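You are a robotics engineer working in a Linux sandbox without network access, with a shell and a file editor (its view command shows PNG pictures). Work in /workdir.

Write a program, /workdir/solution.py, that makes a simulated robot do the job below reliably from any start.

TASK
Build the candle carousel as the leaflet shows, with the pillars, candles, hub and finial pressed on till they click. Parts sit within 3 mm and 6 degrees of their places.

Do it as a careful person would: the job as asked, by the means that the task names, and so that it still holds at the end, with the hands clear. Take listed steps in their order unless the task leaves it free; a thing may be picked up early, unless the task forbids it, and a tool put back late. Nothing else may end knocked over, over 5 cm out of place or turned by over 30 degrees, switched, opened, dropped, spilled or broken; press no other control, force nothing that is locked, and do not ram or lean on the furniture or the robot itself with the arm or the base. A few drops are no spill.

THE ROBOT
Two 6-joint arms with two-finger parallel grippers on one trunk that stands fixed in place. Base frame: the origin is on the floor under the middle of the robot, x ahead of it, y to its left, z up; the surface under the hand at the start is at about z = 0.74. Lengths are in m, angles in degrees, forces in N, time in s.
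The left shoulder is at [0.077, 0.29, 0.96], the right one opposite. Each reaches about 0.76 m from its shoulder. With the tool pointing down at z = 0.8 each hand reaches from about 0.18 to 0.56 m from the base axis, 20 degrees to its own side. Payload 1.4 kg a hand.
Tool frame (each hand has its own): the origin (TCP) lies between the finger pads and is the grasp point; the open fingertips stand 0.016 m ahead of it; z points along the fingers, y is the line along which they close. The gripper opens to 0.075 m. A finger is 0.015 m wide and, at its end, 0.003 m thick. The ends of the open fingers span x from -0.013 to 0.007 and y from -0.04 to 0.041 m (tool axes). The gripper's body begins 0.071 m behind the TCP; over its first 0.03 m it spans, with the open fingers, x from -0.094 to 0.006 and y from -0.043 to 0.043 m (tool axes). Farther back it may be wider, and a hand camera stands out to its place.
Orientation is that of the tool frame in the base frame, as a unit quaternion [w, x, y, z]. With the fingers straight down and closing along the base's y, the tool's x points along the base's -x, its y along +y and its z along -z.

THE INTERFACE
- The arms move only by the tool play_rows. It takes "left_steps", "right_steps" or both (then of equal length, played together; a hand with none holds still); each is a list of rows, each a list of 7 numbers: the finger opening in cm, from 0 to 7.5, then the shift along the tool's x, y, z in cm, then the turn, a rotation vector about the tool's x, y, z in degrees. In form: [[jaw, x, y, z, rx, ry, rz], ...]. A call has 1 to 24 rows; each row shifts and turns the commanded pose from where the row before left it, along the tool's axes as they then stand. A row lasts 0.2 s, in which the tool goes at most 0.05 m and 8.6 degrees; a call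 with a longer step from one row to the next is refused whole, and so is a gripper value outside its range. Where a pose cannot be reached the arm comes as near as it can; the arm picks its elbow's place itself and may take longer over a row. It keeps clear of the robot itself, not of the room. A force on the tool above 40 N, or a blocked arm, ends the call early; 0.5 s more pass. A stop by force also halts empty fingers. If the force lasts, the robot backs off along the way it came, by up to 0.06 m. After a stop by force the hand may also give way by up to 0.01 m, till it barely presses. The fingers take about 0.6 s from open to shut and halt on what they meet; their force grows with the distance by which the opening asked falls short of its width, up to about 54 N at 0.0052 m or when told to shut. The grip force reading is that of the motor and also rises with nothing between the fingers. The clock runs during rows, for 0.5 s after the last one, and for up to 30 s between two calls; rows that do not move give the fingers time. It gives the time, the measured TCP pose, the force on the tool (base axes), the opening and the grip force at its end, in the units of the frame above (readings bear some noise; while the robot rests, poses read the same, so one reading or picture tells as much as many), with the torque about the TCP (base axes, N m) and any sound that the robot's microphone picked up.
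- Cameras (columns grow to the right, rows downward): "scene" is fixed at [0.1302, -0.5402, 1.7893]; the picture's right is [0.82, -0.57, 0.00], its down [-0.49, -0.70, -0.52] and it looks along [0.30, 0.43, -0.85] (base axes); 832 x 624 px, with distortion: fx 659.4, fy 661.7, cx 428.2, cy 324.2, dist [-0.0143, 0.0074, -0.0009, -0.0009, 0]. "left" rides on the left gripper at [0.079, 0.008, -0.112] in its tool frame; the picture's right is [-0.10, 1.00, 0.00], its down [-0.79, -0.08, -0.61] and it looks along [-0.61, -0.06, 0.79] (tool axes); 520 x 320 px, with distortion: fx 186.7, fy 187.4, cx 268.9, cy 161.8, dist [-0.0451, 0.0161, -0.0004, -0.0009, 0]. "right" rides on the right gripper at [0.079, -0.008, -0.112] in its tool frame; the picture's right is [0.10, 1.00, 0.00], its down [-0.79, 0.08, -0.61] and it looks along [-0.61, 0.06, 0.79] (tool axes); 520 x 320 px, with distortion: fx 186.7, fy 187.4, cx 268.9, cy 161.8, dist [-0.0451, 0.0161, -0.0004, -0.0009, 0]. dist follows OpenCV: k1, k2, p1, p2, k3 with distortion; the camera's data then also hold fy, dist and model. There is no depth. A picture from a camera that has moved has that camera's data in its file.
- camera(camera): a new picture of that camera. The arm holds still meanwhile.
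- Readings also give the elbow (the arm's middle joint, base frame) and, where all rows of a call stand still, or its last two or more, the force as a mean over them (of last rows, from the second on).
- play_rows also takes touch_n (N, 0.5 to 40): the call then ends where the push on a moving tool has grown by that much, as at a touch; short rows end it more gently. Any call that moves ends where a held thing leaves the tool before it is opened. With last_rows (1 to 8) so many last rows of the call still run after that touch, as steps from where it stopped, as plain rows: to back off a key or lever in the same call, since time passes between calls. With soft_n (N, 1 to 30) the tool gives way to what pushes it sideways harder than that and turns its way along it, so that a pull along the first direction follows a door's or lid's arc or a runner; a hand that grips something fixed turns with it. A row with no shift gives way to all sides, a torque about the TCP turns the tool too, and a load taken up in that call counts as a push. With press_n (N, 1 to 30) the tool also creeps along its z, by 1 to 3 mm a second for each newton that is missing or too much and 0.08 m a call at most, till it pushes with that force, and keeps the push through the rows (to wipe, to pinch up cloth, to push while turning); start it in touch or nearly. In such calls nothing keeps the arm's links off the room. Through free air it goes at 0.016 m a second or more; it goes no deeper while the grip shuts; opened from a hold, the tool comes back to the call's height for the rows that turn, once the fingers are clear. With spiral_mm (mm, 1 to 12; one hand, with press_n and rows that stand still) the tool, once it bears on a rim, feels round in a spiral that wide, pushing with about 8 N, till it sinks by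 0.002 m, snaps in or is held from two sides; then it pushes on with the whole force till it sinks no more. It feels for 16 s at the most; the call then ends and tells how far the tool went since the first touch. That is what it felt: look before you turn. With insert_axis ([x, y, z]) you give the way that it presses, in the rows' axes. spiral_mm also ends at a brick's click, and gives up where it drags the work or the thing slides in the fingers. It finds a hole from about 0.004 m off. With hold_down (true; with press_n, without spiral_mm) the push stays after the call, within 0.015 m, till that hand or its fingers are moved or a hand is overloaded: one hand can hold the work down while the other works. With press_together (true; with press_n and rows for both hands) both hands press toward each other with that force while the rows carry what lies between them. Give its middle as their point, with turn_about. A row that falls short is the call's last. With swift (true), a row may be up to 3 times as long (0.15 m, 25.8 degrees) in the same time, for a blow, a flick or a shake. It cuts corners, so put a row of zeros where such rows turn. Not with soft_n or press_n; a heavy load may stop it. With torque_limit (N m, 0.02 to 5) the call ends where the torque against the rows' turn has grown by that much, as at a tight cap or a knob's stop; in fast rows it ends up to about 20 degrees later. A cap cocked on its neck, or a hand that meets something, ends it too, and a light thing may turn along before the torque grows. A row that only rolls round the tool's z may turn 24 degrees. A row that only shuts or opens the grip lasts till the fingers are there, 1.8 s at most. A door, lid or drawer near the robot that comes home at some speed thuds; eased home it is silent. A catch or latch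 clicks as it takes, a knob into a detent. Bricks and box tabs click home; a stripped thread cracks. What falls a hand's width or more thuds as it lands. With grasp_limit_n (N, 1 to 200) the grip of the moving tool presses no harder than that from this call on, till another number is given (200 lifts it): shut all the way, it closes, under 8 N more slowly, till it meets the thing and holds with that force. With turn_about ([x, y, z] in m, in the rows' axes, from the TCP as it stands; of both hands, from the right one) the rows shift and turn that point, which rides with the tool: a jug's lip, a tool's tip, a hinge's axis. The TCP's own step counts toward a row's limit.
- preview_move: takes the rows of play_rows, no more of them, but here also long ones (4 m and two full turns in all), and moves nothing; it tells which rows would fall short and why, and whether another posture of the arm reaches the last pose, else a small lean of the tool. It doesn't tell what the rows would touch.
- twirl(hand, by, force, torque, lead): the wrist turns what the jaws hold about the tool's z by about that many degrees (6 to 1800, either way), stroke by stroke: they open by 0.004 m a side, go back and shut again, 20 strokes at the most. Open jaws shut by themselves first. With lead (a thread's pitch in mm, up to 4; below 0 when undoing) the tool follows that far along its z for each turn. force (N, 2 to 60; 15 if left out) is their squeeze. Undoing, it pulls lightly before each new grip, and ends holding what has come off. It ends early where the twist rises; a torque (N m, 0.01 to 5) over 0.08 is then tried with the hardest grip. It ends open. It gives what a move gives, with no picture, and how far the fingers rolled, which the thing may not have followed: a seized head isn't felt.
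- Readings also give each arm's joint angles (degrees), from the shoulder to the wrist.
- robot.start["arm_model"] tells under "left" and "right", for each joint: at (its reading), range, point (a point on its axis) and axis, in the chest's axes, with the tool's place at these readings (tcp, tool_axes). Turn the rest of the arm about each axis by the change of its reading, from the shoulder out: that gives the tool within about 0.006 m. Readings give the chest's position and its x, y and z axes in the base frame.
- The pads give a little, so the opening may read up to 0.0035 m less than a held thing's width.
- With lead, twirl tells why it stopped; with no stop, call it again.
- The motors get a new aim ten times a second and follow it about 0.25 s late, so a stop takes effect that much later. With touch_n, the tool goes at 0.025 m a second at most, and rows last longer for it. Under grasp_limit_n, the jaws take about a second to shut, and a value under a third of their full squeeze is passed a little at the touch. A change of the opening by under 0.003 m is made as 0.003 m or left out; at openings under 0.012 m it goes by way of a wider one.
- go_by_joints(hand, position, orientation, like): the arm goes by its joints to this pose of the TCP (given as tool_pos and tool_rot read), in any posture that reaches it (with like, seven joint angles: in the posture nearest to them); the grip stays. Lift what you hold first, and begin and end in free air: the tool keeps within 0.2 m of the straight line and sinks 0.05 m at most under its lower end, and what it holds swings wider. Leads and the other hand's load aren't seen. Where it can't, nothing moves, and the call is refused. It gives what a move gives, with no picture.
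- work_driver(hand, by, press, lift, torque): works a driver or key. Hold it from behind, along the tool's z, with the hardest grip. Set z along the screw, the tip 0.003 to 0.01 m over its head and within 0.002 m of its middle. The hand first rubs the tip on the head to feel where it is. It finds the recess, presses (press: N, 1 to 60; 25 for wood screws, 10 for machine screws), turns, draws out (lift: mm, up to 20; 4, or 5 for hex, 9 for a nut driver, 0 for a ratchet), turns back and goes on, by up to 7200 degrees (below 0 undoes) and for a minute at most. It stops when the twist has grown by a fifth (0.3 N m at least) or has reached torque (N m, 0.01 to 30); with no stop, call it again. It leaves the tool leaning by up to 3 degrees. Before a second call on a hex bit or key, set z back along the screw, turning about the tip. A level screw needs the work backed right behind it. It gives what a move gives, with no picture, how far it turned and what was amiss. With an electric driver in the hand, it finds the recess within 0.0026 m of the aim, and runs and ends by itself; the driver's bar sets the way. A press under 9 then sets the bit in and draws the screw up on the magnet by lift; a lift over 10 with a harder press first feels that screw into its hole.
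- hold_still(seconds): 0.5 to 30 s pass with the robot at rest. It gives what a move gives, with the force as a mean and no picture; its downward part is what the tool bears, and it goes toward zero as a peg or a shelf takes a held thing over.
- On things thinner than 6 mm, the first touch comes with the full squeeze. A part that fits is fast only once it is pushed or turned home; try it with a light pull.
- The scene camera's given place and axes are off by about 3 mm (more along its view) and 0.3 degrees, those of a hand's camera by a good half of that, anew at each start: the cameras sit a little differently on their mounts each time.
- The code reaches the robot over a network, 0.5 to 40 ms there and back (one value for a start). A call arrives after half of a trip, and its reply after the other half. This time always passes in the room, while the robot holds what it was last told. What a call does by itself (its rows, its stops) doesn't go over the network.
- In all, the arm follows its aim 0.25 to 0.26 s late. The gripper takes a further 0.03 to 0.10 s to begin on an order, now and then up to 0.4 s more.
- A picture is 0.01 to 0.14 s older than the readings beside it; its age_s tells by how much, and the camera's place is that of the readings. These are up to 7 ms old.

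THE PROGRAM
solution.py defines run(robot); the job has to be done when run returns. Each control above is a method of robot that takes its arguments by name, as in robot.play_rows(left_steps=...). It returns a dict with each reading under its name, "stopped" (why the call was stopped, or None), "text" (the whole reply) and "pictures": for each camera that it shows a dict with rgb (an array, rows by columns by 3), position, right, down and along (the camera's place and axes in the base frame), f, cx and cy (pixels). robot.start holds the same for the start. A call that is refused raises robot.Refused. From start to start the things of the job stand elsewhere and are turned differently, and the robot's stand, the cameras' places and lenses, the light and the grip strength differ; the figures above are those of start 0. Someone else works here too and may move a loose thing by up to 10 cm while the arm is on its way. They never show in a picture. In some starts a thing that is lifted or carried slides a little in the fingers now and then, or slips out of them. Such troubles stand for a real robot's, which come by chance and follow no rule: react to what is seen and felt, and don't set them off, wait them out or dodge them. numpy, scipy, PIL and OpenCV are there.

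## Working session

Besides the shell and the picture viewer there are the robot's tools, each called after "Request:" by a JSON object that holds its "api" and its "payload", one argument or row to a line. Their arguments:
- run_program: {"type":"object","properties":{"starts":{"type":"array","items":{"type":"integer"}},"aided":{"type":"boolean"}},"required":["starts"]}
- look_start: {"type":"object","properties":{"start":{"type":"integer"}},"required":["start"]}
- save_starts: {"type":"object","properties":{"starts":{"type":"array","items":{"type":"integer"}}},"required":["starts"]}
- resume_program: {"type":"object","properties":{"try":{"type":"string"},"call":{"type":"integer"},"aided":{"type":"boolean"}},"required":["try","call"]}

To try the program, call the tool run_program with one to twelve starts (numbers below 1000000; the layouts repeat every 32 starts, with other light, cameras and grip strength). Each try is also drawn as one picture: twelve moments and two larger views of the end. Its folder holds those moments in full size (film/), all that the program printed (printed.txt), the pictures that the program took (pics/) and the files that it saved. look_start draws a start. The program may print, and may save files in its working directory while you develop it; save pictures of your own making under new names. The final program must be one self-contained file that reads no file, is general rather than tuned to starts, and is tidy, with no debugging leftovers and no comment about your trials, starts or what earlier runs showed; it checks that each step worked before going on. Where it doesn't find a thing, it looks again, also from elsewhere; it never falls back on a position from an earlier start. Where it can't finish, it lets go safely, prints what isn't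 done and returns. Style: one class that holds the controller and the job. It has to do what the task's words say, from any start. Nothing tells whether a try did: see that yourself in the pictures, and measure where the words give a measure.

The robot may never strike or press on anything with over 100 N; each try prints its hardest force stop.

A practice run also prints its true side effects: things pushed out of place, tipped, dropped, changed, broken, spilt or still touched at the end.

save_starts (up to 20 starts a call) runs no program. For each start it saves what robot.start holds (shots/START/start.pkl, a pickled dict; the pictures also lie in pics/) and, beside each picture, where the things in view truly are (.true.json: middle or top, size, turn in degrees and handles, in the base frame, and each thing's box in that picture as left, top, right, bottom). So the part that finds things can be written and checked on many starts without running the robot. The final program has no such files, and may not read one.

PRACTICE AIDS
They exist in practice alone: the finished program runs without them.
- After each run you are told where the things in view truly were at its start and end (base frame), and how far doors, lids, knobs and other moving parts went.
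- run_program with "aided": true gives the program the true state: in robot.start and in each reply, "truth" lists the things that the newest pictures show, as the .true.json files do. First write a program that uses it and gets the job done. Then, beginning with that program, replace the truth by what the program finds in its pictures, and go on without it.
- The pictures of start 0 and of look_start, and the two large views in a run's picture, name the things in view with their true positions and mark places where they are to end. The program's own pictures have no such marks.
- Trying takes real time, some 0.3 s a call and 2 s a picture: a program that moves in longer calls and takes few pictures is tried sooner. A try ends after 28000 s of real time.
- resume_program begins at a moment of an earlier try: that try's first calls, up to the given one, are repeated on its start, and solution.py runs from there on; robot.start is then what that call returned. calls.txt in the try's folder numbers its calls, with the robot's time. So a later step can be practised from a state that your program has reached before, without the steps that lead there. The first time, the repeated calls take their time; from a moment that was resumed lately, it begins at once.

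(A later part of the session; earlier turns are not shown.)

View /workdir/v/m.png

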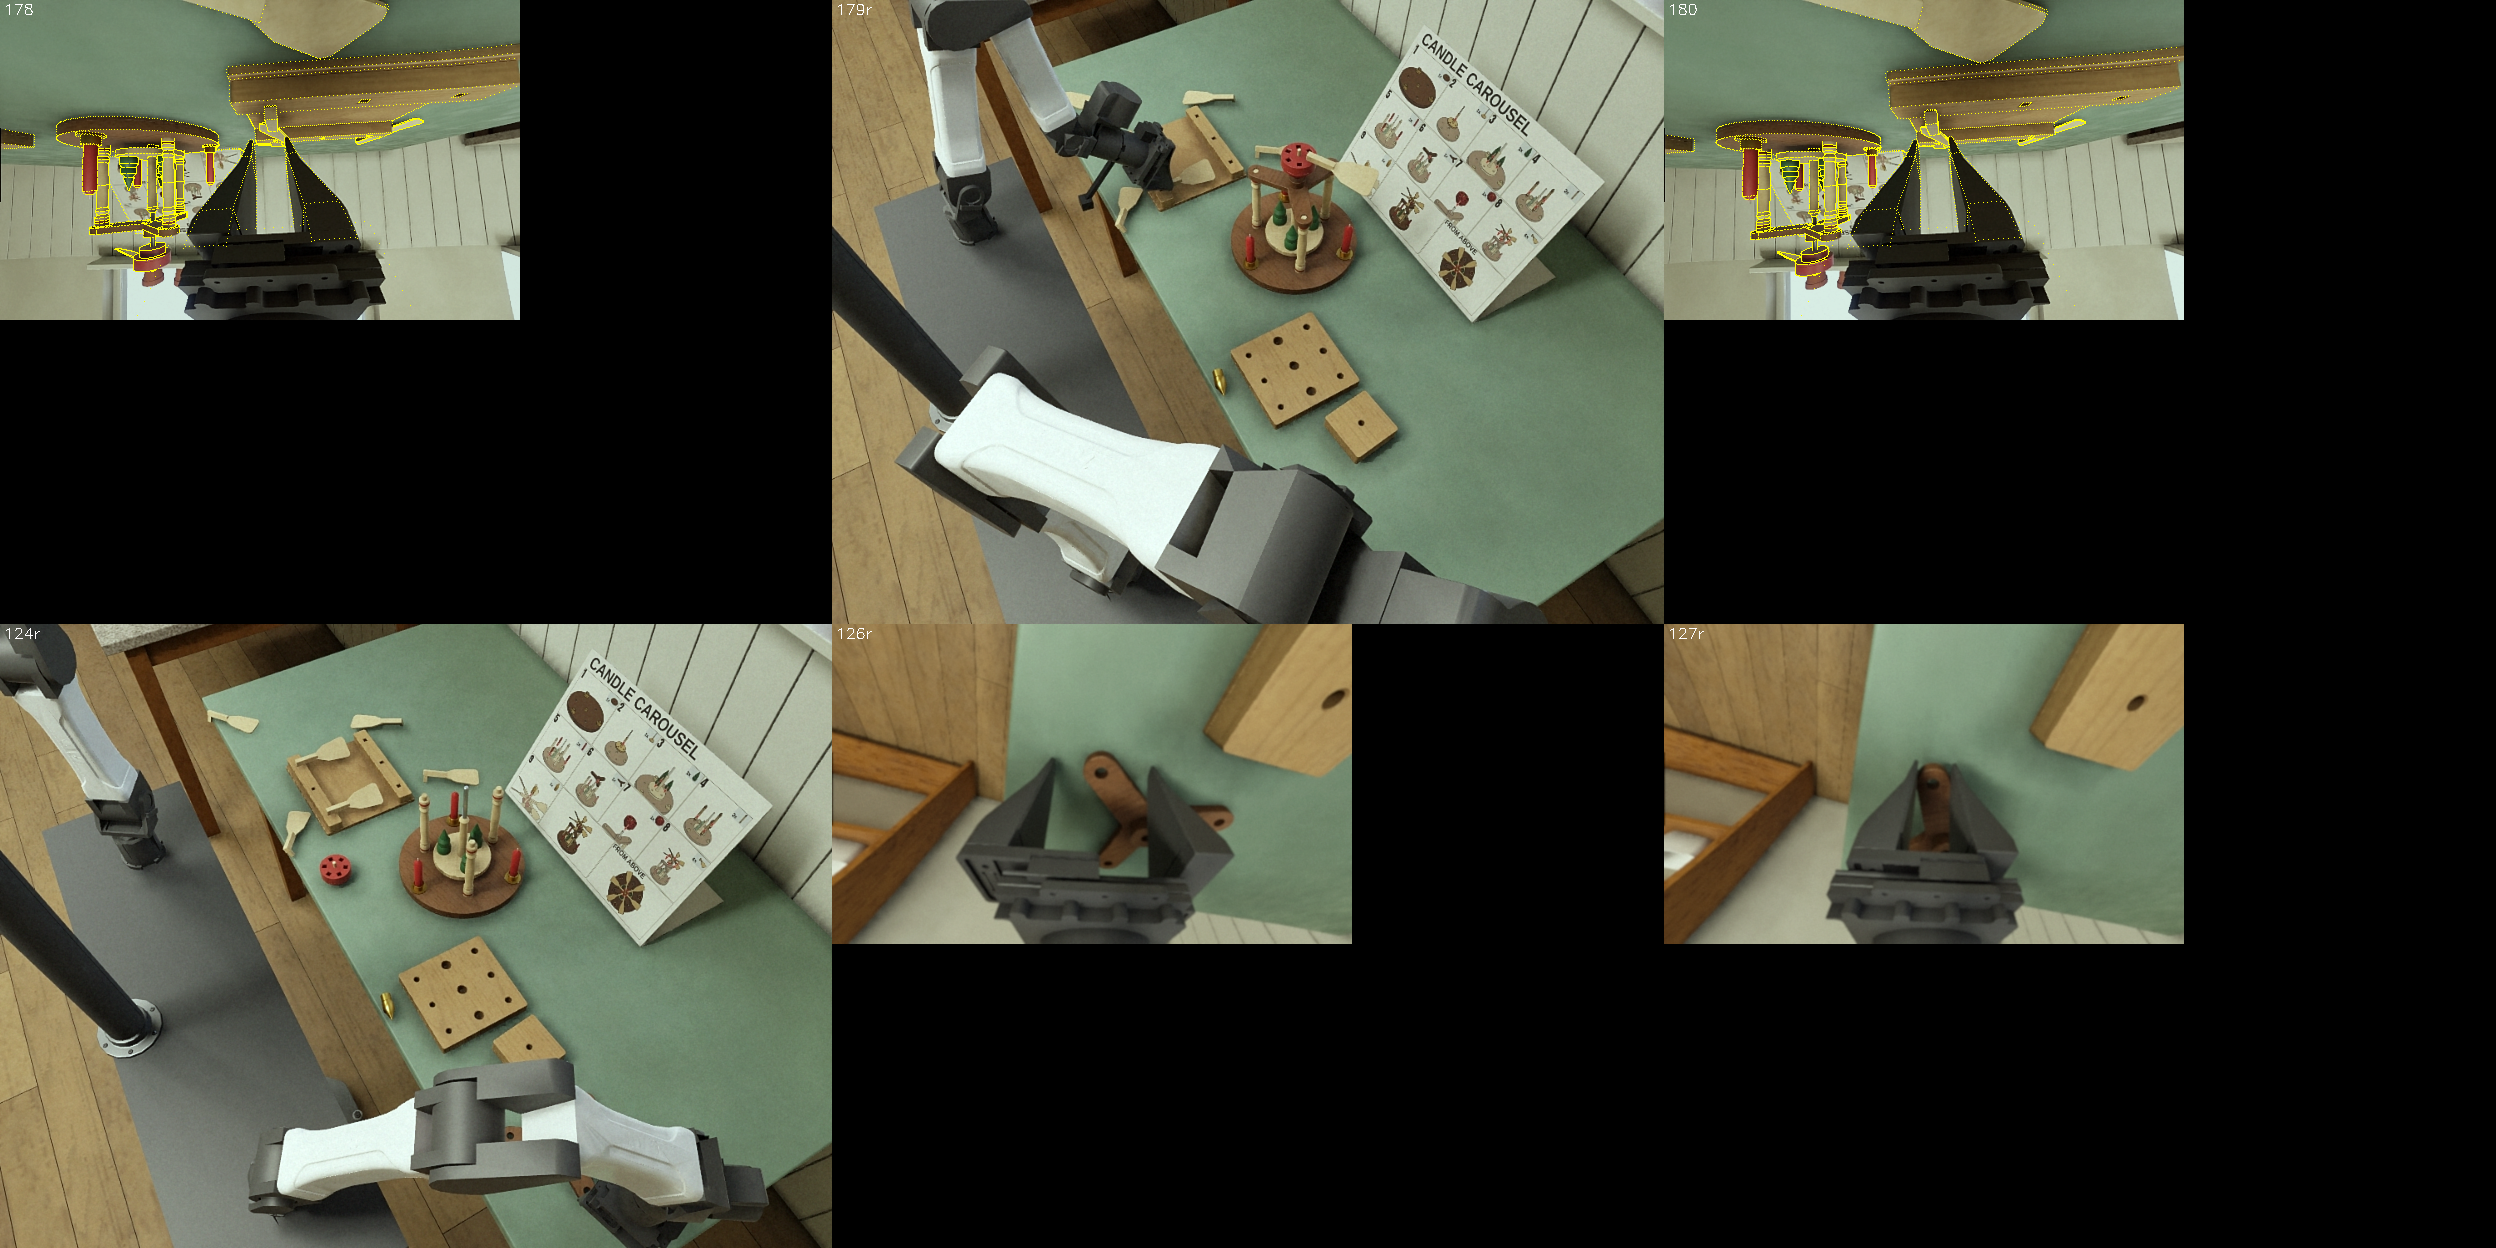

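```bash
cd /workdir; sed -n 45,185p src/h_plan.py; sed -n 419,428p runs/078_start314/log.txt | cut -c1-200
```

```text
    def station(self, part, place, penalty=0.0, turn=0.0, wanted=None, solids=None):
        """Rate the wanted grips (by arm) on a part at a place, with the rotor turned so far."""
        holds = np.array([grip.hold for grip in GRIPS[part.kind]])
        wanted = np.ones((len(self.arms), len(holds)), bool) if wanted is None else wanted
        wanted = wanted & [place.host is None or not grip.askew for grip in GRIPS[part.kind]]
        T, solids = self.turning(turn) @ place.T, solids or self.solids(part, turn=turn)
        tools = (T @ spin(KEYED.get(part.kind, ALL_ROUND)))[:, None] @ holds
        costs = np.full((len(self.arms), *tools.shape[:2]), np.inf)
        for arm, cost, chosen in zip(self.arms, costs, wanted):
            cost[:, chosen] = self.rate(arm, tools[:, chosen], JAWS[part.kind], solids, place, [(part.shape, T)])
        return Station(place, turn, penalty, costs.min(1), tools[costs.argmin(1), np.arange(len(holds))])

    def grip_cost(self, part, T, solids):
        """The cost of the best grip on a part in this pose among these solids."""
        return (self.station(part, Place(None, T), solids=solids).costs + grip_table(part.kind)[0]).min()

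    def spot(self, part):
        """The place at which a part is now."""
        return Place(part.parent, part.local)

    def vacant(self, kind):
        return [seat for seat in self.seats.get(kind, []) if all(thing.seat is not seat for thing in self.things)]

    def goals(self, kind):
        """The seats that may be filled next, with penalties and the turns of the rotor that come first."""
        seats = self.vacant(kind)
        if not any(thing.kind == POKED.get(kind) for thing in self.rotor()):
            furthest = max(seat.T[0, 3] for seat in seats)
            return [(seat, 30 * (furthest - seat.T[0, 3]) * (kind not in POKED), 0.0) for seat in seats]
        goals = []
        for yaw in ALL_ROUND if kind != "finial" else ALL_ROUND[:4] - 15 * DEG:
            turn, seat = min(((wrap(yaw - yaw_of(seat.at)), seat) for seat in seats), key=lambda pair: abs(pair[0]))
            pokes = math.ceil(abs(turn) / POKE - 0.01)
            goals.append((seat, 1.2 * pokes, turn * (pokes > 0)))
        return goals

    def stops(self, part, count):
        """Places, with penalties, where a part can be set down to be gripped anew."""
        stops = [(place, REGRIP + (7 if part.kind == "vane" else 1)) for place in self.sockets(part.kind, part)
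                 if (part.kind != "pillar" or (part.kind, round(place.at[0, 3], 2)) in self.homes)
                 and self.gaps(part, raised(place.T, place.depth + 5 * MM)).min() > 2 * MM]
        rng, edge = np.random.default_rng(0), self.table[0, 0]
        stands = TOPPLING if overturned(part) else STANDS[part.kind]
        for x, y, yaw in rng.uniform((edge + 0.03, -0.45, -math.pi), (0.62, 0.55, math.pi), (12 * count, 3)):
            *angles, penalty = stands[rng.integers(len(stands))]
            T = lying = pose((x, y, 0), about(Z, yaw)) @ resting(part.kind, *angles)
            if stands is TOPPLING and angles[1] > 45:
                lying = pose((x, y, 0), about(Z, yaw)) @ pose(-80 * MM * X) @ resting("vane", -30, 8)
            if (len(stops) < count and apply(lying, part.shape.edge_points)[:, 0].min() > edge + 0.02
                    and self.gaps(part, lying).min() > 20 * MM):
                risk = sum(cost for angle, cost in RISKS if part.kind == "vane" and self.straying(lying, angle))
                stops.append((Place(None, T), REGRIP + penalty + risk))
        return stops

    def drops(self, load, count):
        """Places close above the table, with penalties, where a load can be let go however it sits in the hand."""
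        balls, places, edge = hand_balls(JAWS[load.kind]), [], self.table[0, 0]
        for x, y, *angles in self.rng.uniform((edge + 0.1, -0.4, -2, -0.3), (0.58, 0.5, 2, 1.1), (count, 4)):
            tool = pose((x, y, 0), hand_axes(*angles))
            underside = apply(tool @ load.local, load.shape.edge_points)[:, 2].min()
            lowest = min(underside, (apply(tool, balls[:, :3])[:, 2] - balls[:, 3]).min() - 3 * MM)
            T = raised(tool @ load.local, TABLE_Z - lowest)
            if self.gaps(load, T).min() > 30 * MM:
                places.append((Place(None, T), 200 * (underside - lowest)))
        return places

    def cheapest(self, part, start, stations, remaining):
        """The best move of a part to one of the stations, given what remains to be done from each."""
        best, (extra, after) = Move(), grip_table(part.kind)
        for station, rest in zip(stations, remaining):
            costs = start.costs + extra + station.costs[:, after] + rest
            a, k = np.unravel_index(costs.argmin(), costs.shape)
            best = min(best, Move(costs[a, k], part, self.arms[a], GRIPS[part.kind][k], inv(part.T) @ start.tools[a, k],
                                  station.place, station.turn))
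        return best

    def plan(self, part, count, goals):
        """The first move of the cheapest way to bring a part to a goal, by way of at most two of so many stops."""
        start, (extra, after) = self.station(part, self.spot(part)), grip_table(part.kind)
        if np.isinf(start.costs).all():
            return Move()
        wanted = np.array([np.isin(np.arange(len(after)), after if count else after[np.isfinite(costs)])
                           for costs in start.costs])
        goals = [self.station(part, *goal, wanted) for goal in goals]
        stops, onward = [self.station(part, *stop) for stop in self.stops(part, count)] if count else [], []
        seating = np.min([goal.costs[:, after] + goal.penalty for goal in goals], 0)
        for _ in range(2):
            onward = [(stop.costs + extra + seating).min() + stop.penalty for stop in stops]
            seating = np.min([seating] + [stop.costs[:, after] + cost for stop, cost in zip(stops, onward)], 0)
        return self.cheapest(part, start, goals + stops, [goal.penalty for goal in goals] + onward)

    def choose(self, parts, goals):
        """The next move for one of some like parts; stops are only thought of when the direct ways are poor.

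        Vanes in the tray come first, as they are gripped in a way that needs room over the hub.
        """
        move = Move()
        for count, enough in ((0, 2.5), (40, 6.5), (200, 12)):
            for k, part in enumerate(sorted(parts, key=lambda part: part.parent is None)):
                if move.cost > enough * (2 if count and k else 1):
                    plan = self.plan(part, count, goals)
                    plan.cost -= 3 * (part.kind == "vane" and part.parent is not None and not count)
                    move = min(move, plan)
        return move

    def destination(self, arm, wish):
        """The place, and the tool's pose there, for the load as it is held: the one wished for, its like or a stop."""
        part, solids = arm.load, self.solids(arm.load)
        spins = spin(KEYED.get(part.kind, np.arange(72) * 5 * DEG)) @ inv(part.local)
        square = part.kind != "vane" or abs(part.local[1, 1]) > math.cos(10 * DEG) and not (wish and wish.host is None)
        likes = self.vacant(part.kind) if wish in self.seats[part.kind] else [wish] * (wish is not None)
        if part.kind == "vane" and wish and wish.host is None and wish.T[2, 2] > 0.8:
            spot = pose(wish.T[:3, 3] * (1, 1, 0), about(Z, yaw_of(wish.T)))
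            likes += [Place(None, spot @ resting("vane", *angles)) for *angles, _ in STANDS["vane"][-2:]]
        for places in (lambda: [(like, 3 * (like is not wish)) for like in likes], lambda: self.stops(part, 40),
                       lambda: self.stops(part, 200), lambda: self.drops(part, 200)):
            best = Move()
            for place, penalty in places():
                if square and arm.sure or place.host is None:
                    falls = np.array([0, 6 * MM] if place.host is None else [0])     # if the fingertips land first
                    tools = np.array([raised(place.T @ spins, fall) for fall in falls])
                    costs = self.rate(arm, tools, arm.opening + JAW_PLAY, solids, place, ease=1, rise=27 * MM)
                    costs = (costs + falls[:, None] / (2 * MM)).min(0)
                    best = min(best, Move(costs.min() + penalty, hold=place.T @ spins[costs.argmin()], place=place))
            if best.cost < np.inf:
                return best.place, best.hold
        raise Trouble(f"there is no place for the {part.kind}")

    def removal(self, part, obstacles, blocked=None):
        """The best move that sets a part down clear of more obstacles, and far from a part that it has blocked."""
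        stops = [self.station(part, *stop, solids=self.solids(part) + obstacles) for stop in self.stops(part, 60)
                 if blocked is None or np.linalg.norm(gap(blocked.T, stop[0].T)[:2]) > NEAR]
        return self.cheapest(part, self.station(part, self.spot(part)), stops,
                             [stop.penalty + (stop.costs + grip_table(part.kind)[0]).min() for stop in stops])

    def clearing(self, last_chance):
        """A move that takes a part away from where the finished carousel would keep the hands from it."""
        base = self.first("base")
        fixtures = [(TRUNK, pose())] + [(thing.shape, thing.T) for thing in self.things if thing.kind not in SEATS]
        later = fixtures + [(OUTLINE, base.T)]
        for part in self.loose():
[729]    RELEASED yoke 0.84/373 [-2.3  0.4 -0. ] tilt 0.0
[729]    DOUBT leaflet 0.50/94 0.00 0.00 [730.1   5.8 743. ]

[729] CHECKPOINT c509 call 509 real 689 robot 362
[729]    STEP yoke
[729] LOOK 117 scene moved [ 0. -0.  0. -0.  0.  0.] 0.89s rack 0.51/227 bloc 0.14/84
[729]    DOUBT rack 0.51/227 0.09 1.00 [ 422.3 -132.7  739.8]
[729]    DOUBT block 0.14/84 -0.07 1.00 [ 458.5 -271.   740. ]
[729]    MOVE yoke right cost 11.0 from [ 558.4 -441.8  740. ] to ('table', array([ 425.6, -409.4,  740. ])) grip [ 63.2 -36.5   5. ] [-0. -0. -1.] askew turns 0.075 [-0.  1. -0.]
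[729]    withdraw [False  True  True  True] [46.4 49.7 48.6 23. ]
```

```bash
cd /workdir && ls && wc -l src/*.py && grep -n "def check_load" -A75 src/i_job.py
```

```text
RESUME
__pycache__
build.py
calib0.pkl
calib1.pkl
collect.py
colours.py
data
dev.py
devshapes.py
e1.py
e_tmp.py
ed.py
exp.py
exp_catch.py
exp_drag.py
exp_flip.py
exp_pinch.py
exp_press.py
exp_trunk.py
exp_walk.py
explib.py
final.py
final_v56.py
final_v73.py
final_v75.py
final_v77.py
finalize.py
job.py
job_old.py
kin.py
lg.sh
mkworld.py
mock.py
mont.py
moves.py
old
params.json
pics
play.pkl
pops.py
probe.pkl
probe2.pkl
prof.py
rect.py
runs
shapefit.py
shots
show.py
slide_cases
sol_dev.py
sol_mix.py
solution.py
src
src_v46
src_v49
src_v50
src_v52
src_v53
src_v55
src_v56
src_v64
src_v70
src_v71
src_v72
src_v73
src_v75
src_v77
start0
t3.py
t4.py
t5.py
t6.py
t7.py
t8.py
t9.py
t_a.py
t_at.py
t_b.py
t_base.py
t_blk.py
t_blk2.py
t_ck.py
t_cls.py
t_cov.py
t_det.py
t_dn.py
t_drag.py
t_dz.py
t_far.py
t_fr.py
t_goal.py
t_h.py
t_j.py
t_j2.py
t_j3.py
t_k.py
t_load.py
t_mem.py
t_mis.py
t_mock.py
t_ori.py
t_pf.py
t_pick.py
t_pick2.py
t_pin.py
t_pl.py
t_plan.py
t_press.py
t_rake.py
t_rep.py
t_risk.py
t_rod.py
t_rp.py
t_rt.py
t_slide.py
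t_tab.py
t_tq.py
t_tr4.py
t_tr5.py
t_tree.py
t_tree2.py
t_tree3.py
t_tree4.py
t_trunk.py
t_view.py
t_walk.py
t_walk2.py
t_walk3.py
t_walk4.py
t_walk5.py
t_why.py
t_x.py
t_y.py
topview.py
trunk.pkl
v
world0.pkl
   105 src/a2_kinematics.py
   122 src/a_geometry.py
    54 src/b2_parts.py
   158 src/b_shapes.py
   121 src/c_camera.py
   199 src/d2_detect.py
   147 src/d_fit.py
   187 src/e2_grips.py
   149 src/e_body.py
   420 src/f_control.py
   267 src/g_find.py
   294 src/h_plan.py
   618 src/i_job.py
  2841 total
88:    def check_load(self, arm, view):
89-        """Find what the hand holds anew if a picture shows that it has slid. Tells whether it has stayed put."""
90-        part, before, doubt = arm.load, arm.load.local, self.doubt(arm.load)
91-        self.check_built(self.align(view))
92-        self.note("load", "%.2f/%d" % agreement(view.cache["found"], part))
93-        if not shows(view, part, 0.5):
94-            slides = self.rng.normal(0, np.maximum(SLIDE, 2 * doubt), (4000, 6)) * self.rng.uniform(0.2, 1, (4000, 1))
95-            hits, best = math.prod(agreement(view.cache["found"], part)), None
96-            self.things.remove(part)
97-            canvas = make_canvas(view, self.things + self.robot_parts, self.table)
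98-            self.probe.kind, self.probe.shape = part.kind, part.shape
99-            sightings = [self.sight(canvas, part.T @ spin(turn * DEG), arm.hand, 0)
100-                         for turn in ((0, -8, 8, -16, 16) if part.kind == "yoke" else (0,))]
101-            sightings.append(self.best_sighting(canvas, arm.hand.T @ nudged(pose(), slides) @ before, arm.hand, 0))
102-            self.things.append(part)
103-            self.note("SLID?", "%.0f" % hits, *["%.2f/%.0f" % (one.share, one.hits) for one in sightings])
104-            for sighting in sightings:
105-                if sighting.share > 0.4 and sighting.hits > (1.25 * hits + 8) * (1 if sighting.share > 0.6 else 1.5):
106-                    best = nearest_turn(sighting.T, part.T, SYMMETRY.get(part.kind))
107-                hits = max(hits, sighting.hits * (sighting.share > 0.4))
108-            if best is not None:
109-                self.assume(part, best, arm.hand, IN_HAND, apply(inv(best), arm.hand.T[:3, 3]))
110-                self.align(view)
111-                self.note("SLID", gap(before, part.local)[:3] / MM, gap(before, part.local)[3:] / DEG)
112-        if view.camera is arm.camera:
113-            arm.sure = not belies(view, part, 0.27)
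114-        change = gap(before, part.local)
115-        return np.linalg.norm(change[:3]) < 4 * MM and np.linalg.norm(change[3:]) < 5 * DEG
116-
117-    def carrying(self, arm, T, near):
118-        """The tool's pose, close to `near`, that gives the load pose T or one that is as good."""
119-        return nearest_turn(T, near @ arm.load.local, KEYED.get(arm.load.kind)) @ inv(arm.load.local)
120-
121-    def bear(self, arm, tool, force):
122-        """The command that presses the load down with this force while the tool is at that pose."""
123-        return straining(arm, tool, apply(tool, arm.load.local[:3, 3]), force)
124-
125-    def descend(self, arm, tool, depth):
126-        """Lower the load in small steps to so far past the pose of its first touch. Returns how deep it got.
127-
128-        Above the mouth the steps centre the load; below it they bear down a notch harder whenever it sticks.
129-        """
130-        tip, notch = apply(arm.load.local, TIPS.get(arm.load.kind, np.zeros(3))), 3.5 * MM / softness(arm, arm.joints)
131-        lag, centring, sinking, force, height = gap(arm.hand.anchor, arm.command)[:3], np.zeros(3), 0.0, 0.0, np.inf
132-        most = 1.3 if tool[2, 3] > TABLE_Z + YOKE_TOP + 30 * MM else 2.7
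133-        trace = []
134-        for count in range(28):
135-            miss = apply(arm.hand.T, tip) - apply(tool, tip)
136-            sank, height, aside = height - miss[2], miss[2], miss * (1, 1, 0)
137-            stuck, astray = sank < 0.6 * MM, aside - within(aside, 1.2 * MM)
138-            trace.append("%.1f,%.1f,%.1f/%.1f" % (*(miss / MM), force))
139-            if height < -depth or stuck and (force > most or height < min(2 * MM - depth, -SUNK)):
140-                break
141-            if height > 3.5 * MM and count > 13:
142-                self.note("way", *trace)
143-                raise Trouble(f"something is in the way of the {arm.load.kind}")
144-            step = 3.5 * MM if 3 * MM - depth < height < -4 * MM or height > 9 * MM else 2 * MM
145-            if height > 2.5 * MM:
146-                waiting = np.linalg.norm(aside) > 1.2 * MM and height < 6 * MM and count < 10
147-                centring = within(centring - 0.7 * aside, 10 * MM)
148-                sinking = min(sinking + (stuck and not waiting) * 1.5 * MM, 9 * MM)
149-                step = 0 if waiting else step - min(np.linalg.norm(aside) / 2, 1 * MM)
150-            else:
151-                centring = within(centring - 0.6 * astray, 10 * MM)
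152-                force = force + notch if stuck else force / 2 if sank > 1.2 * MM else force
153-            goal = pose(lag + centring - sinking * Z) @ self.bear(arm, raised(tool, height - step), force)
154-            if not self.play(arm, line(arm.command, goal, 0.008)):
155-                raise Trouble(f"the {arm.name} arm falls short")
156-        self.note("down", len(trace), *[t for t in trace if float(t.split(",")[2].split("/")[0]) < 3.5])
157-        return -height
158-
159-    def enter(self, arm, mouth, near, depth, dabs):
160-        """Bring the load to the pose at which it first touches, and dab about there till it sinks in."""
161-        expected, host = mouth.T, mouth.host
162-        for count, aim in enumerate(SEARCH[:dabs]):
163-            self.glide(arm, self.carrying(arm, raised(mouth.T, 13 * MM), near), 0.006)
```

```bash
cd /workdir && grep -n "def push_home" -A75 src/i_job.py; grep CHECKPOINT runs/078_start313/log.txt | tail -8; cat sol_dev.py
```

```text
199:    def push_home(self, arm, place, near, forces):
200-        """Press the load straight down onto its seat with these forces. Tells whether it has clicked."""
201-        offset = arm.load.T[:3, 3] - place.T[:3, 3]
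202-        point = place.T[:3, 3] + within(offset * (1, 1, 0), 1 * MM) + offset * Z
203-        upright = self.carrying(arm, pose(point, place.T[:3, :3]), near)
204-        self.note("home", offset / MM, gap(upright, arm.hand.T)[3:] / DEG, "soft %.1f" % (softness(arm, arm.joints) / MM))
205-        clicked = self.press(arm, upright, point, forces)
206-        self.jostle(place.host)
207-        return clicked and place.clicks
208-
209-    def press(self, arm, tool, point, forces):
210-        """Bear down at a point with one force after the other, till a click is heard. Tells whether it is."""
211-        snaps = self.snaps
212-        for force in np.minimum(forces, min(28, MOST_LEAD / softness(arm, arm.joints))):
213-            up, down = (np.linspace(1, force, min(most, round(force / step) + 2))[1:]
214-                        for most, step in ((14, 1.5), (9, 2.5)))
215-            course = np.r_[up, force, force, down[-2::-1], 0.5 if force < 6 else -0.7]
216-            if not self.play(arm, list(straining(arm, tool, point, course)), firm=True):
217-                self.failures.append(self.attempt)
218-            self.note("push", round(force, 1), gap(tool, arm.hand.T)[:3] / MM, self.snaps - snaps)
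219-            if self.snaps > snaps:
220-                return True
221-        return False
222-
223-    def pin(self, part, place):
224-        """Take a part to stand on the axis of its place; its height stays to be measured."""
225-        seen = inv(place.T) @ part.T
226-        play = PLAY.get(part.kind, FIRM) if part.play is None else part.play
227-        self.assume(part, raised(nearest_turn(place.T, part.T, KEYED.get(part.kind)), seen[2, 3]), place.host,
228-                    np.maximum(play, spread(0, 0, 1.5, 2)), TIPS.get(part.kind, np.zeros(3)))
229-
230-    def release(self, arm, place, clicked):
231-        """Let go of the load, and count it as built in if it has clicked or is seen to stand in a seat."""
232-        part, seating = arm.load, place in self.seats[arm.load.kind]
233-        if place.host is None:
234-            self.suppose(part, nearest_turn(place.T, part.T, KEYED.get(part.kind)))
235-            self.restless.add(part)
236-        else:
237-            self.pin(part, place)
238-        if place in self.seats["yoke"]:
239-            self.first("turntable").play = GUIDED
240-            self.pin(self.first("turntable"), self.seats["turntable"][0])
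241-        self.let_go(arm, arm.opening + JAW_PLAY)
242-        view = self.picture(arm)
243-        if place.host is not None and place.height(part) > PROUD:
244-            self.note("high", round(place.height(part) / MM, 1))
245-            self.pick(view, part, pose(np.outer(np.linspace(-place.height(part), 0, 5), Z)) @ part.anchor)
246-        if place in self.seats["turntable"] + self.seats["hub"]:
247-            self.find_spin(view, part, math.pi / len(SYMMETRY[part.kind]))
248-        self.align(view)
249-        self.note("RELEASED", part.kind, "%.2f/%d" % agreement(view.cache["found"], part), (inv(place.T) @ part.T)[:3, 3] / MM, "tilt %.1f" % (tilt_of(inv(place.T) @ part.T) / DEG))
250-        highest = place.depth - 3 * MM if self.pressings.get(part, 0) < 2 else 3 * MM
251-        part.seat = place if seating and (clicked or shows(view, part, 0.3) and place.height(part) < highest) else None
252-        if seating:
253-            self.served.add(place)
254-        if part.seat and part not in self.pressings:
255-            sure = clicked and place.height(part) < 1.6 * MM
256-            self.pressings[part], self.setbacks = TRUST[part.kind] if sure and place.clicks else 0, 0
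257-        if not part.seat and not shows(view, part, 0.3):
258-            self.lose(part)
259-        self.review(view)
260-
261-    def deliver(self, arm, wish=None):
262-        """Put the load at the place wished for, or else wherever it can be gripped anew."""
263-        for _ in range(4):
264-            place, near = self.destination(arm, wish)
265-            if wish and (place.host is not wish.host or place.host is None and not self.stays(place, wish.T, 0.02)):
266-                self.failures.append(self.attempt)
267-            self.attempt = near
268-            mouths = [Place(place.host, raised(place.at, place.depth))]
269-            if place in self.seats["yoke"]:
270-                rod = self.first("turntable")
271-                mouths.insert(0, Place(rod, inv(rod.T) @ pose(apply(rod.T, ROD_TOP), place.T[:3, :3])))
272-            expected = mouths[0].T
273-            self.travel(arm, self.carrying(arm, raised(expected, 25 * MM), near))
274-            self.loosen(arm.load, IN_HAND)
[1586] CHECKPOINT c1013 call 1013 real 1300 robot 767
[1650] CHECKPOINT c1041 call 1041 real 1332 robot 788
[1726] CHECKPOINT c1070 call 1070 real 1375 robot 816
[1776] CHECKPOINT c1093 call 1093 real 1406 robot 835
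[1846] CHECKPOINT c1121 call 1121 real 1445 robot 861
[1932] CHECKPOINT c1149 call 1149 real 1490 robot 890
[2004] CHECKPOINT c1177 call 1177 real 1532 robot 917
[2079] CHECKPOINT c1205 call 1205 real 1573 robot 944
import sys; sys.path.insert(0,'/workdir')
import os
os.environ['OMP_NUM_THREADS']=os.environ['OPENBLAS_NUM_THREADS']='1'
from dev import *
import traceback
RESUME={}
def run(robot):
    ck=RESUME.get(int(os.getcwd().split('start')[-1]))
    if ck: s=Dev.restore(robot,'/workdir/runs/'+ck); s.patience=40
    else: s=Dev(robot)
    s.verbose=False; import job; job.print=lambda *a: None if a[0]=='Setback:' else print(*a)
    try: s.run()
    except Halt as h: print('HALT',h)
    except Exception: s.p(traceback.format_exc()); print(traceback.format_exc()[-300:])
    print('real %.0fs robot %.0fs clicks %d'%(time.time()-s.t0,s.t,s.snaps-s.pops))
```

```bash
cd /workdir && sed -n 1,87p src/i_job.py; sed -n 159,198p src/i_job.py; sed -n 261,330p src/i_job.py
```

```text
    # ------------------------------------------------------------ handling

    def ready(self, arm, jaw):
        """Give the empty jaws an opening."""
        if abs(jaw - arm.opening) > EMPTY:
            self.withdraw(arm, jaw)
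            self.set_jaw(arm, jaw)
        arm.jaw = jaw
        if arm.opening > jaw + 1.5 * EMPTY:
            self.let_go(arm, arm.opening + JAW_PLAY)
            raise Trouble(f"something is between the {arm.name} jaws")

    def engage(self, arm, jaw):
        """Get the other arm out of the way and set this one's opening."""
        self.park(self.other(arm))
        self.ready(arm, jaw)

    def close_in(self, move, jaw):
        """Bring the open jaws close to a part and look at it, following it if it has moved."""
        arm, part = move.arm, move.part
        self.engage(arm, jaw)
        for _ in range(2):
            expected = part.T
            self.travel(arm, backed(expected @ move.hold))
            view = self.look(arm)
            self.review(view, part)
            self.note("confirm", part.kind, "%.2f/%d" % agreement(view.cache["found"], part), part in self.things, gap(expected, part.T)[:3] / MM, gap(expected, part.T)[3:] / DEG)
            if part in self.loose() and belies(view, part) and belies(self.align(view), part):
                self.lose(part)
            if part not in self.things or np.isinf(self.rate(arm, part.T @ move.hold, jaw, self.solids(part), ease=1)):
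                raise Trouble(f"the {part.kind} lies otherwise than expected")
            if alike(part.kind, expected, part.T):
                break

    def lose(self, part):
        """Forget where a part is, so that it is looked for anew, lying in any way."""
        self.assume(part, part.T, None, FIRM)
        self.things = [thing for thing in self.things if thing is not part]
        self.fallen.add(part.kind)
        part.seat = None

    def grasp(self, move):
        """Take hold of a part, if it lies as the move expects."""
        arm, part = move.arm, move.part
        self.attempt = part.T @ move.hold
        self.close_in(move, move.grip.opening or JAWS[part.kind])
        self.glide(arm, part.T @ move.hold, 0.008)
        self.look(arm)
        self.settle(arm, part.T @ move.hold, 1 * MM, 1.2 * MM)
        if np.linalg.norm(gap(arm.hand.T, part.T @ move.hold)[:3]) > 4 * MM:
            self.note("kept", gap(arm.hand.T, part.T @ move.hold)[:3] / MM, arm.force)
            self.glide(arm, backed(arm.hand.T))
            raise Trouble(f"something keeps the jaws from the {part.kind}")
        self.shut(move)

    def shut(self, move):
        """Shut the jaws on a part. Where they come askew: gently at first, and hard once it is off its support."""
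        arm, part, grip, jaw = move.arm, move.part, move.grip, move.arm.jaw
        point = apply(move.hold @ inv(grip.hold), grip.point)
        held = inv(arm.hand.T) @ part.T @ grip.hold @ inv((grip.becomes or grip).hold)
        if grip.becomes or grip.askew:
            self.set_jaw(arm, 0, grasp_limit_n=GENTLE)
            self.note("gentle", round(arm.opening / MM, 1))
            self.play(arm, [raised(arm.command, 8 * MM)], firm=True)
        self.set_jaw(arm, 0, grasp_limit_n=200)
        self.note("shut", round(arm.opening / MM, 1), round((grip.width or 0) / MM, 1), gap(part.T @ move.hold, arm.hand.T)[:3] / MM)
        misfit = abs(arm.opening + PAD_GIVE - grip.width) if grip.width else 0
        if arm.opening < EMPTY or misfit > (5 if grip.askew else 3.5) * MM:
            self.let_go(arm, jaw)
            if not part.seat:
                self.lose(part)
            raise Trouble(f"the jaws missed the {part.kind}")
        axis = long_axis(part.kind, held)
        R = swing(unit(Y - axis * axis[1]), Y) @ held[:3, :3]
        if part.kind == "vane" and arm.opening < SQUARE:
            face = R[:, np.abs(R[1]).argmax()]
            R = swing(face * np.sign(face[1]), Y) @ R
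        doubt = IN_HAND * (1 + grip.askew) + (part.kind == "yoke") * np.r_[0, 0, 0, 3 * DEG * np.abs(R[:, 2])]
        doubt += spread(1, 6) * (grip.width is None)
        self.assume(part, arm.hand.T @ pose(apply(held, point) * (1, 0, 1) - R @ point, R), arm.hand, doubt, point)
        arm.load, arm.sure = part, True

    def let_go(self, arm, jaw):
        arm.load = None
        self.set_jaw(arm, jaw)
        self.glide(arm, backed(arm.hand.T))

    def enter(self, arm, mouth, near, depth, dabs):
        """Bring the load to the pose at which it first touches, and dab about there till it sinks in."""
        expected, host = mouth.T, mouth.host
        for count, aim in enumerate(SEARCH[:dabs]):
            self.glide(arm, self.carrying(arm, raised(mouth.T, 13 * MM), near), 0.006)
            if count % 3 == 1:
                self.review(self.look())
            view = self.picture(arm)
            if count and host in self.rotor() and arm.load.kind in POKES:
                self.find_spin(view, self.first("turntable"), math.pi / len(SYMMETRY[host.kind]), 5)
            self.check_load(arm, view)
            if not arm.sure:
                raise Trouble(f"it cannot be seen how the {arm.load.kind} sits in the jaws")
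            if not self.stays(mouth, expected, 12 * MM):
                raise Trouble(f"the place for the {arm.load.kind} has moved")
            tool = pose(aim) @ self.carrying(arm, mouth.T, near)
            if self.descend(arm, tool, depth) > SUNK:
                return
            self.pull(arm, raised(tool, 16 * MM))
            self.jostle(host)
            self.loosen(arm.load, IN_HAND / 2)
        raise Trouble(f"the {arm.load.kind} would not go in")

    def stays(self, place, T, tolerance):
        """Whether a place is still about there."""
        return (place.host is None or place.host in self.things) and np.linalg.norm(gap(place.T, T)[:3]) < tolerance

    def pull(self, arm, tool):
        """Raise the load to this pose of the tool against friction."""
        for force in (0.7, 1.5, 3):
            self.play(arm, line(arm.command, self.bear(arm, tool, -force), 0.015))
            if arm.hand.T[2, 3] > tool[2, 3] - 1.5 * MM:
                break

    def jostle(self, thing):
        """Allow for what a touch does to the thing and to those that bear it."""
        while thing is not None:
            self.loosen(thing, PLAY.get(thing.kind, FIRM) if thing.play is None else thing.play)
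            thing = thing.parent

    def deliver(self, arm, wish=None):
        """Put the load at the place wished for, or else wherever it can be gripped anew."""
        for _ in range(4):
            place, near = self.destination(arm, wish)
            if wish and (place.host is not wish.host or place.host is None and not self.stays(place, wish.T, 0.02)):
                self.failures.append(self.attempt)
            self.attempt = near
            mouths = [Place(place.host, raised(place.at, place.depth))]
            if place in self.seats["yoke"]:
                rod = self.first("turntable")
                mouths.insert(0, Place(rod, inv(rod.T) @ pose(apply(rod.T, ROD_TOP), place.T[:3, :3])))
            expected = mouths[0].T
            self.travel(arm, self.carrying(arm, raised(expected, 25 * MM), near))
            self.loosen(arm.load, IN_HAND)
            steady = self.check_load(arm, self.picture(arm))
            self.review(self.look())
            if steady and self.stays(mouths[0], expected, 8 * MM):
                break
        clicked = False
        if place.host is None:
            self.glide(arm, self.carrying(arm, raised(place.T, 4 * MM), near), 0.006)
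            self.play(arm, line(arm.command, self.bear(arm, self.carrying(arm, place.T, near), 1), 0.003))
        else:
            for mouth in mouths:
                self.enter(arm, mouth, near, place.depth - 2.7 * MM, 12 if place in self.seats[arm.load.kind] else 6)
            clicked = self.push_home(arm, place, near, place.forces)
        self.release(arm, place, clicked)

    def lift(self, arm, grip):
        """Raise the load off the table. Unless the jaws' gap has made sure what it is, a picture has to."""
        part, start = arm.load, arm.hand.T
        sure = grip.width is not None or part.kind == "vane" and BAR < arm.opening < EDGEWISE
        self.glide(arm, raised(start, HOVER if sure else HOVER / 2), 0.008)
        for eye in (arm, None):
            view = self.picture(eye)
            self.check_load(arm, view)
            share, count = agreement(view.cache["found"], part)
            if sure or (shows(view, part, 0.35) if eye else share > 0.6 and count > 20):
                return
        self.glide(arm, raised(start, -6 * MM), 0.005)
        self.let_go(arm, arm.opening + JAW_PLAY)
        self.lose(part)
        raise Trouble(f"the jaws do not seem to hold the {part.kind}")

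    def stays_behind(self, arm, holder):
        """Whether a holder is seen in its place with the load drawn out of it; in doubt, the hand rises farther."""
        for least in (0.6, 0.5, 0.45):
            self.jostle(holder)
            share, count = agreement(self.look(arm).cache["found"], *self.riders(holder))
            self.note("DRAWN", holder.kind, "%.2f/%d" % (share, count))
            if share > least or count < 25:
                return True
            if share < 0.35:
                break
            self.glide(arm, raised(arm.hand.T, 12 * MM), 0.008)
        return False

    def draw_out(self, arm, holder):
        """Rock the load up out of its hole, and see that it has not wedged there and taken the holder along."""
        part, start, beat = arm.load, arm.hand.T, np.arange(1, 25)
        upright = pose(part.T[:3, 3], swing(part.T[:3, 2], Z) @ part.T[:3, :3])
        for rock in (1.2 * DEG, 2.5 * DEG, 4 * DEG):
            rocking = rock * np.c_[np.cos(beat), np.sin(beat)] * np.minimum(np.minimum(beat, 24 - beat) / 3, 1)[:, None]
            tools = nudged(upright, np.c_[np.outer(beat * 0.8 * MM, Z), rocking, 0 * beat]) @ inv(part.local)
            self.play(arm, [self.bear(arm, tool, -1) for tool in tools])
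            self.pull(arm, raised(tools[-1], 12 * MM))
            if self.stays_behind(arm, holder):
                return
            self.glide(arm, start, 0.005)
        self.suppose(part, part.T, holder)
```

```bash
cd /workdir && sed -n 2079,2200p runs/078_start313/log.txt | cut -c1-220; grep -c . runs/078_start313/log.txt
```

```text
918
```

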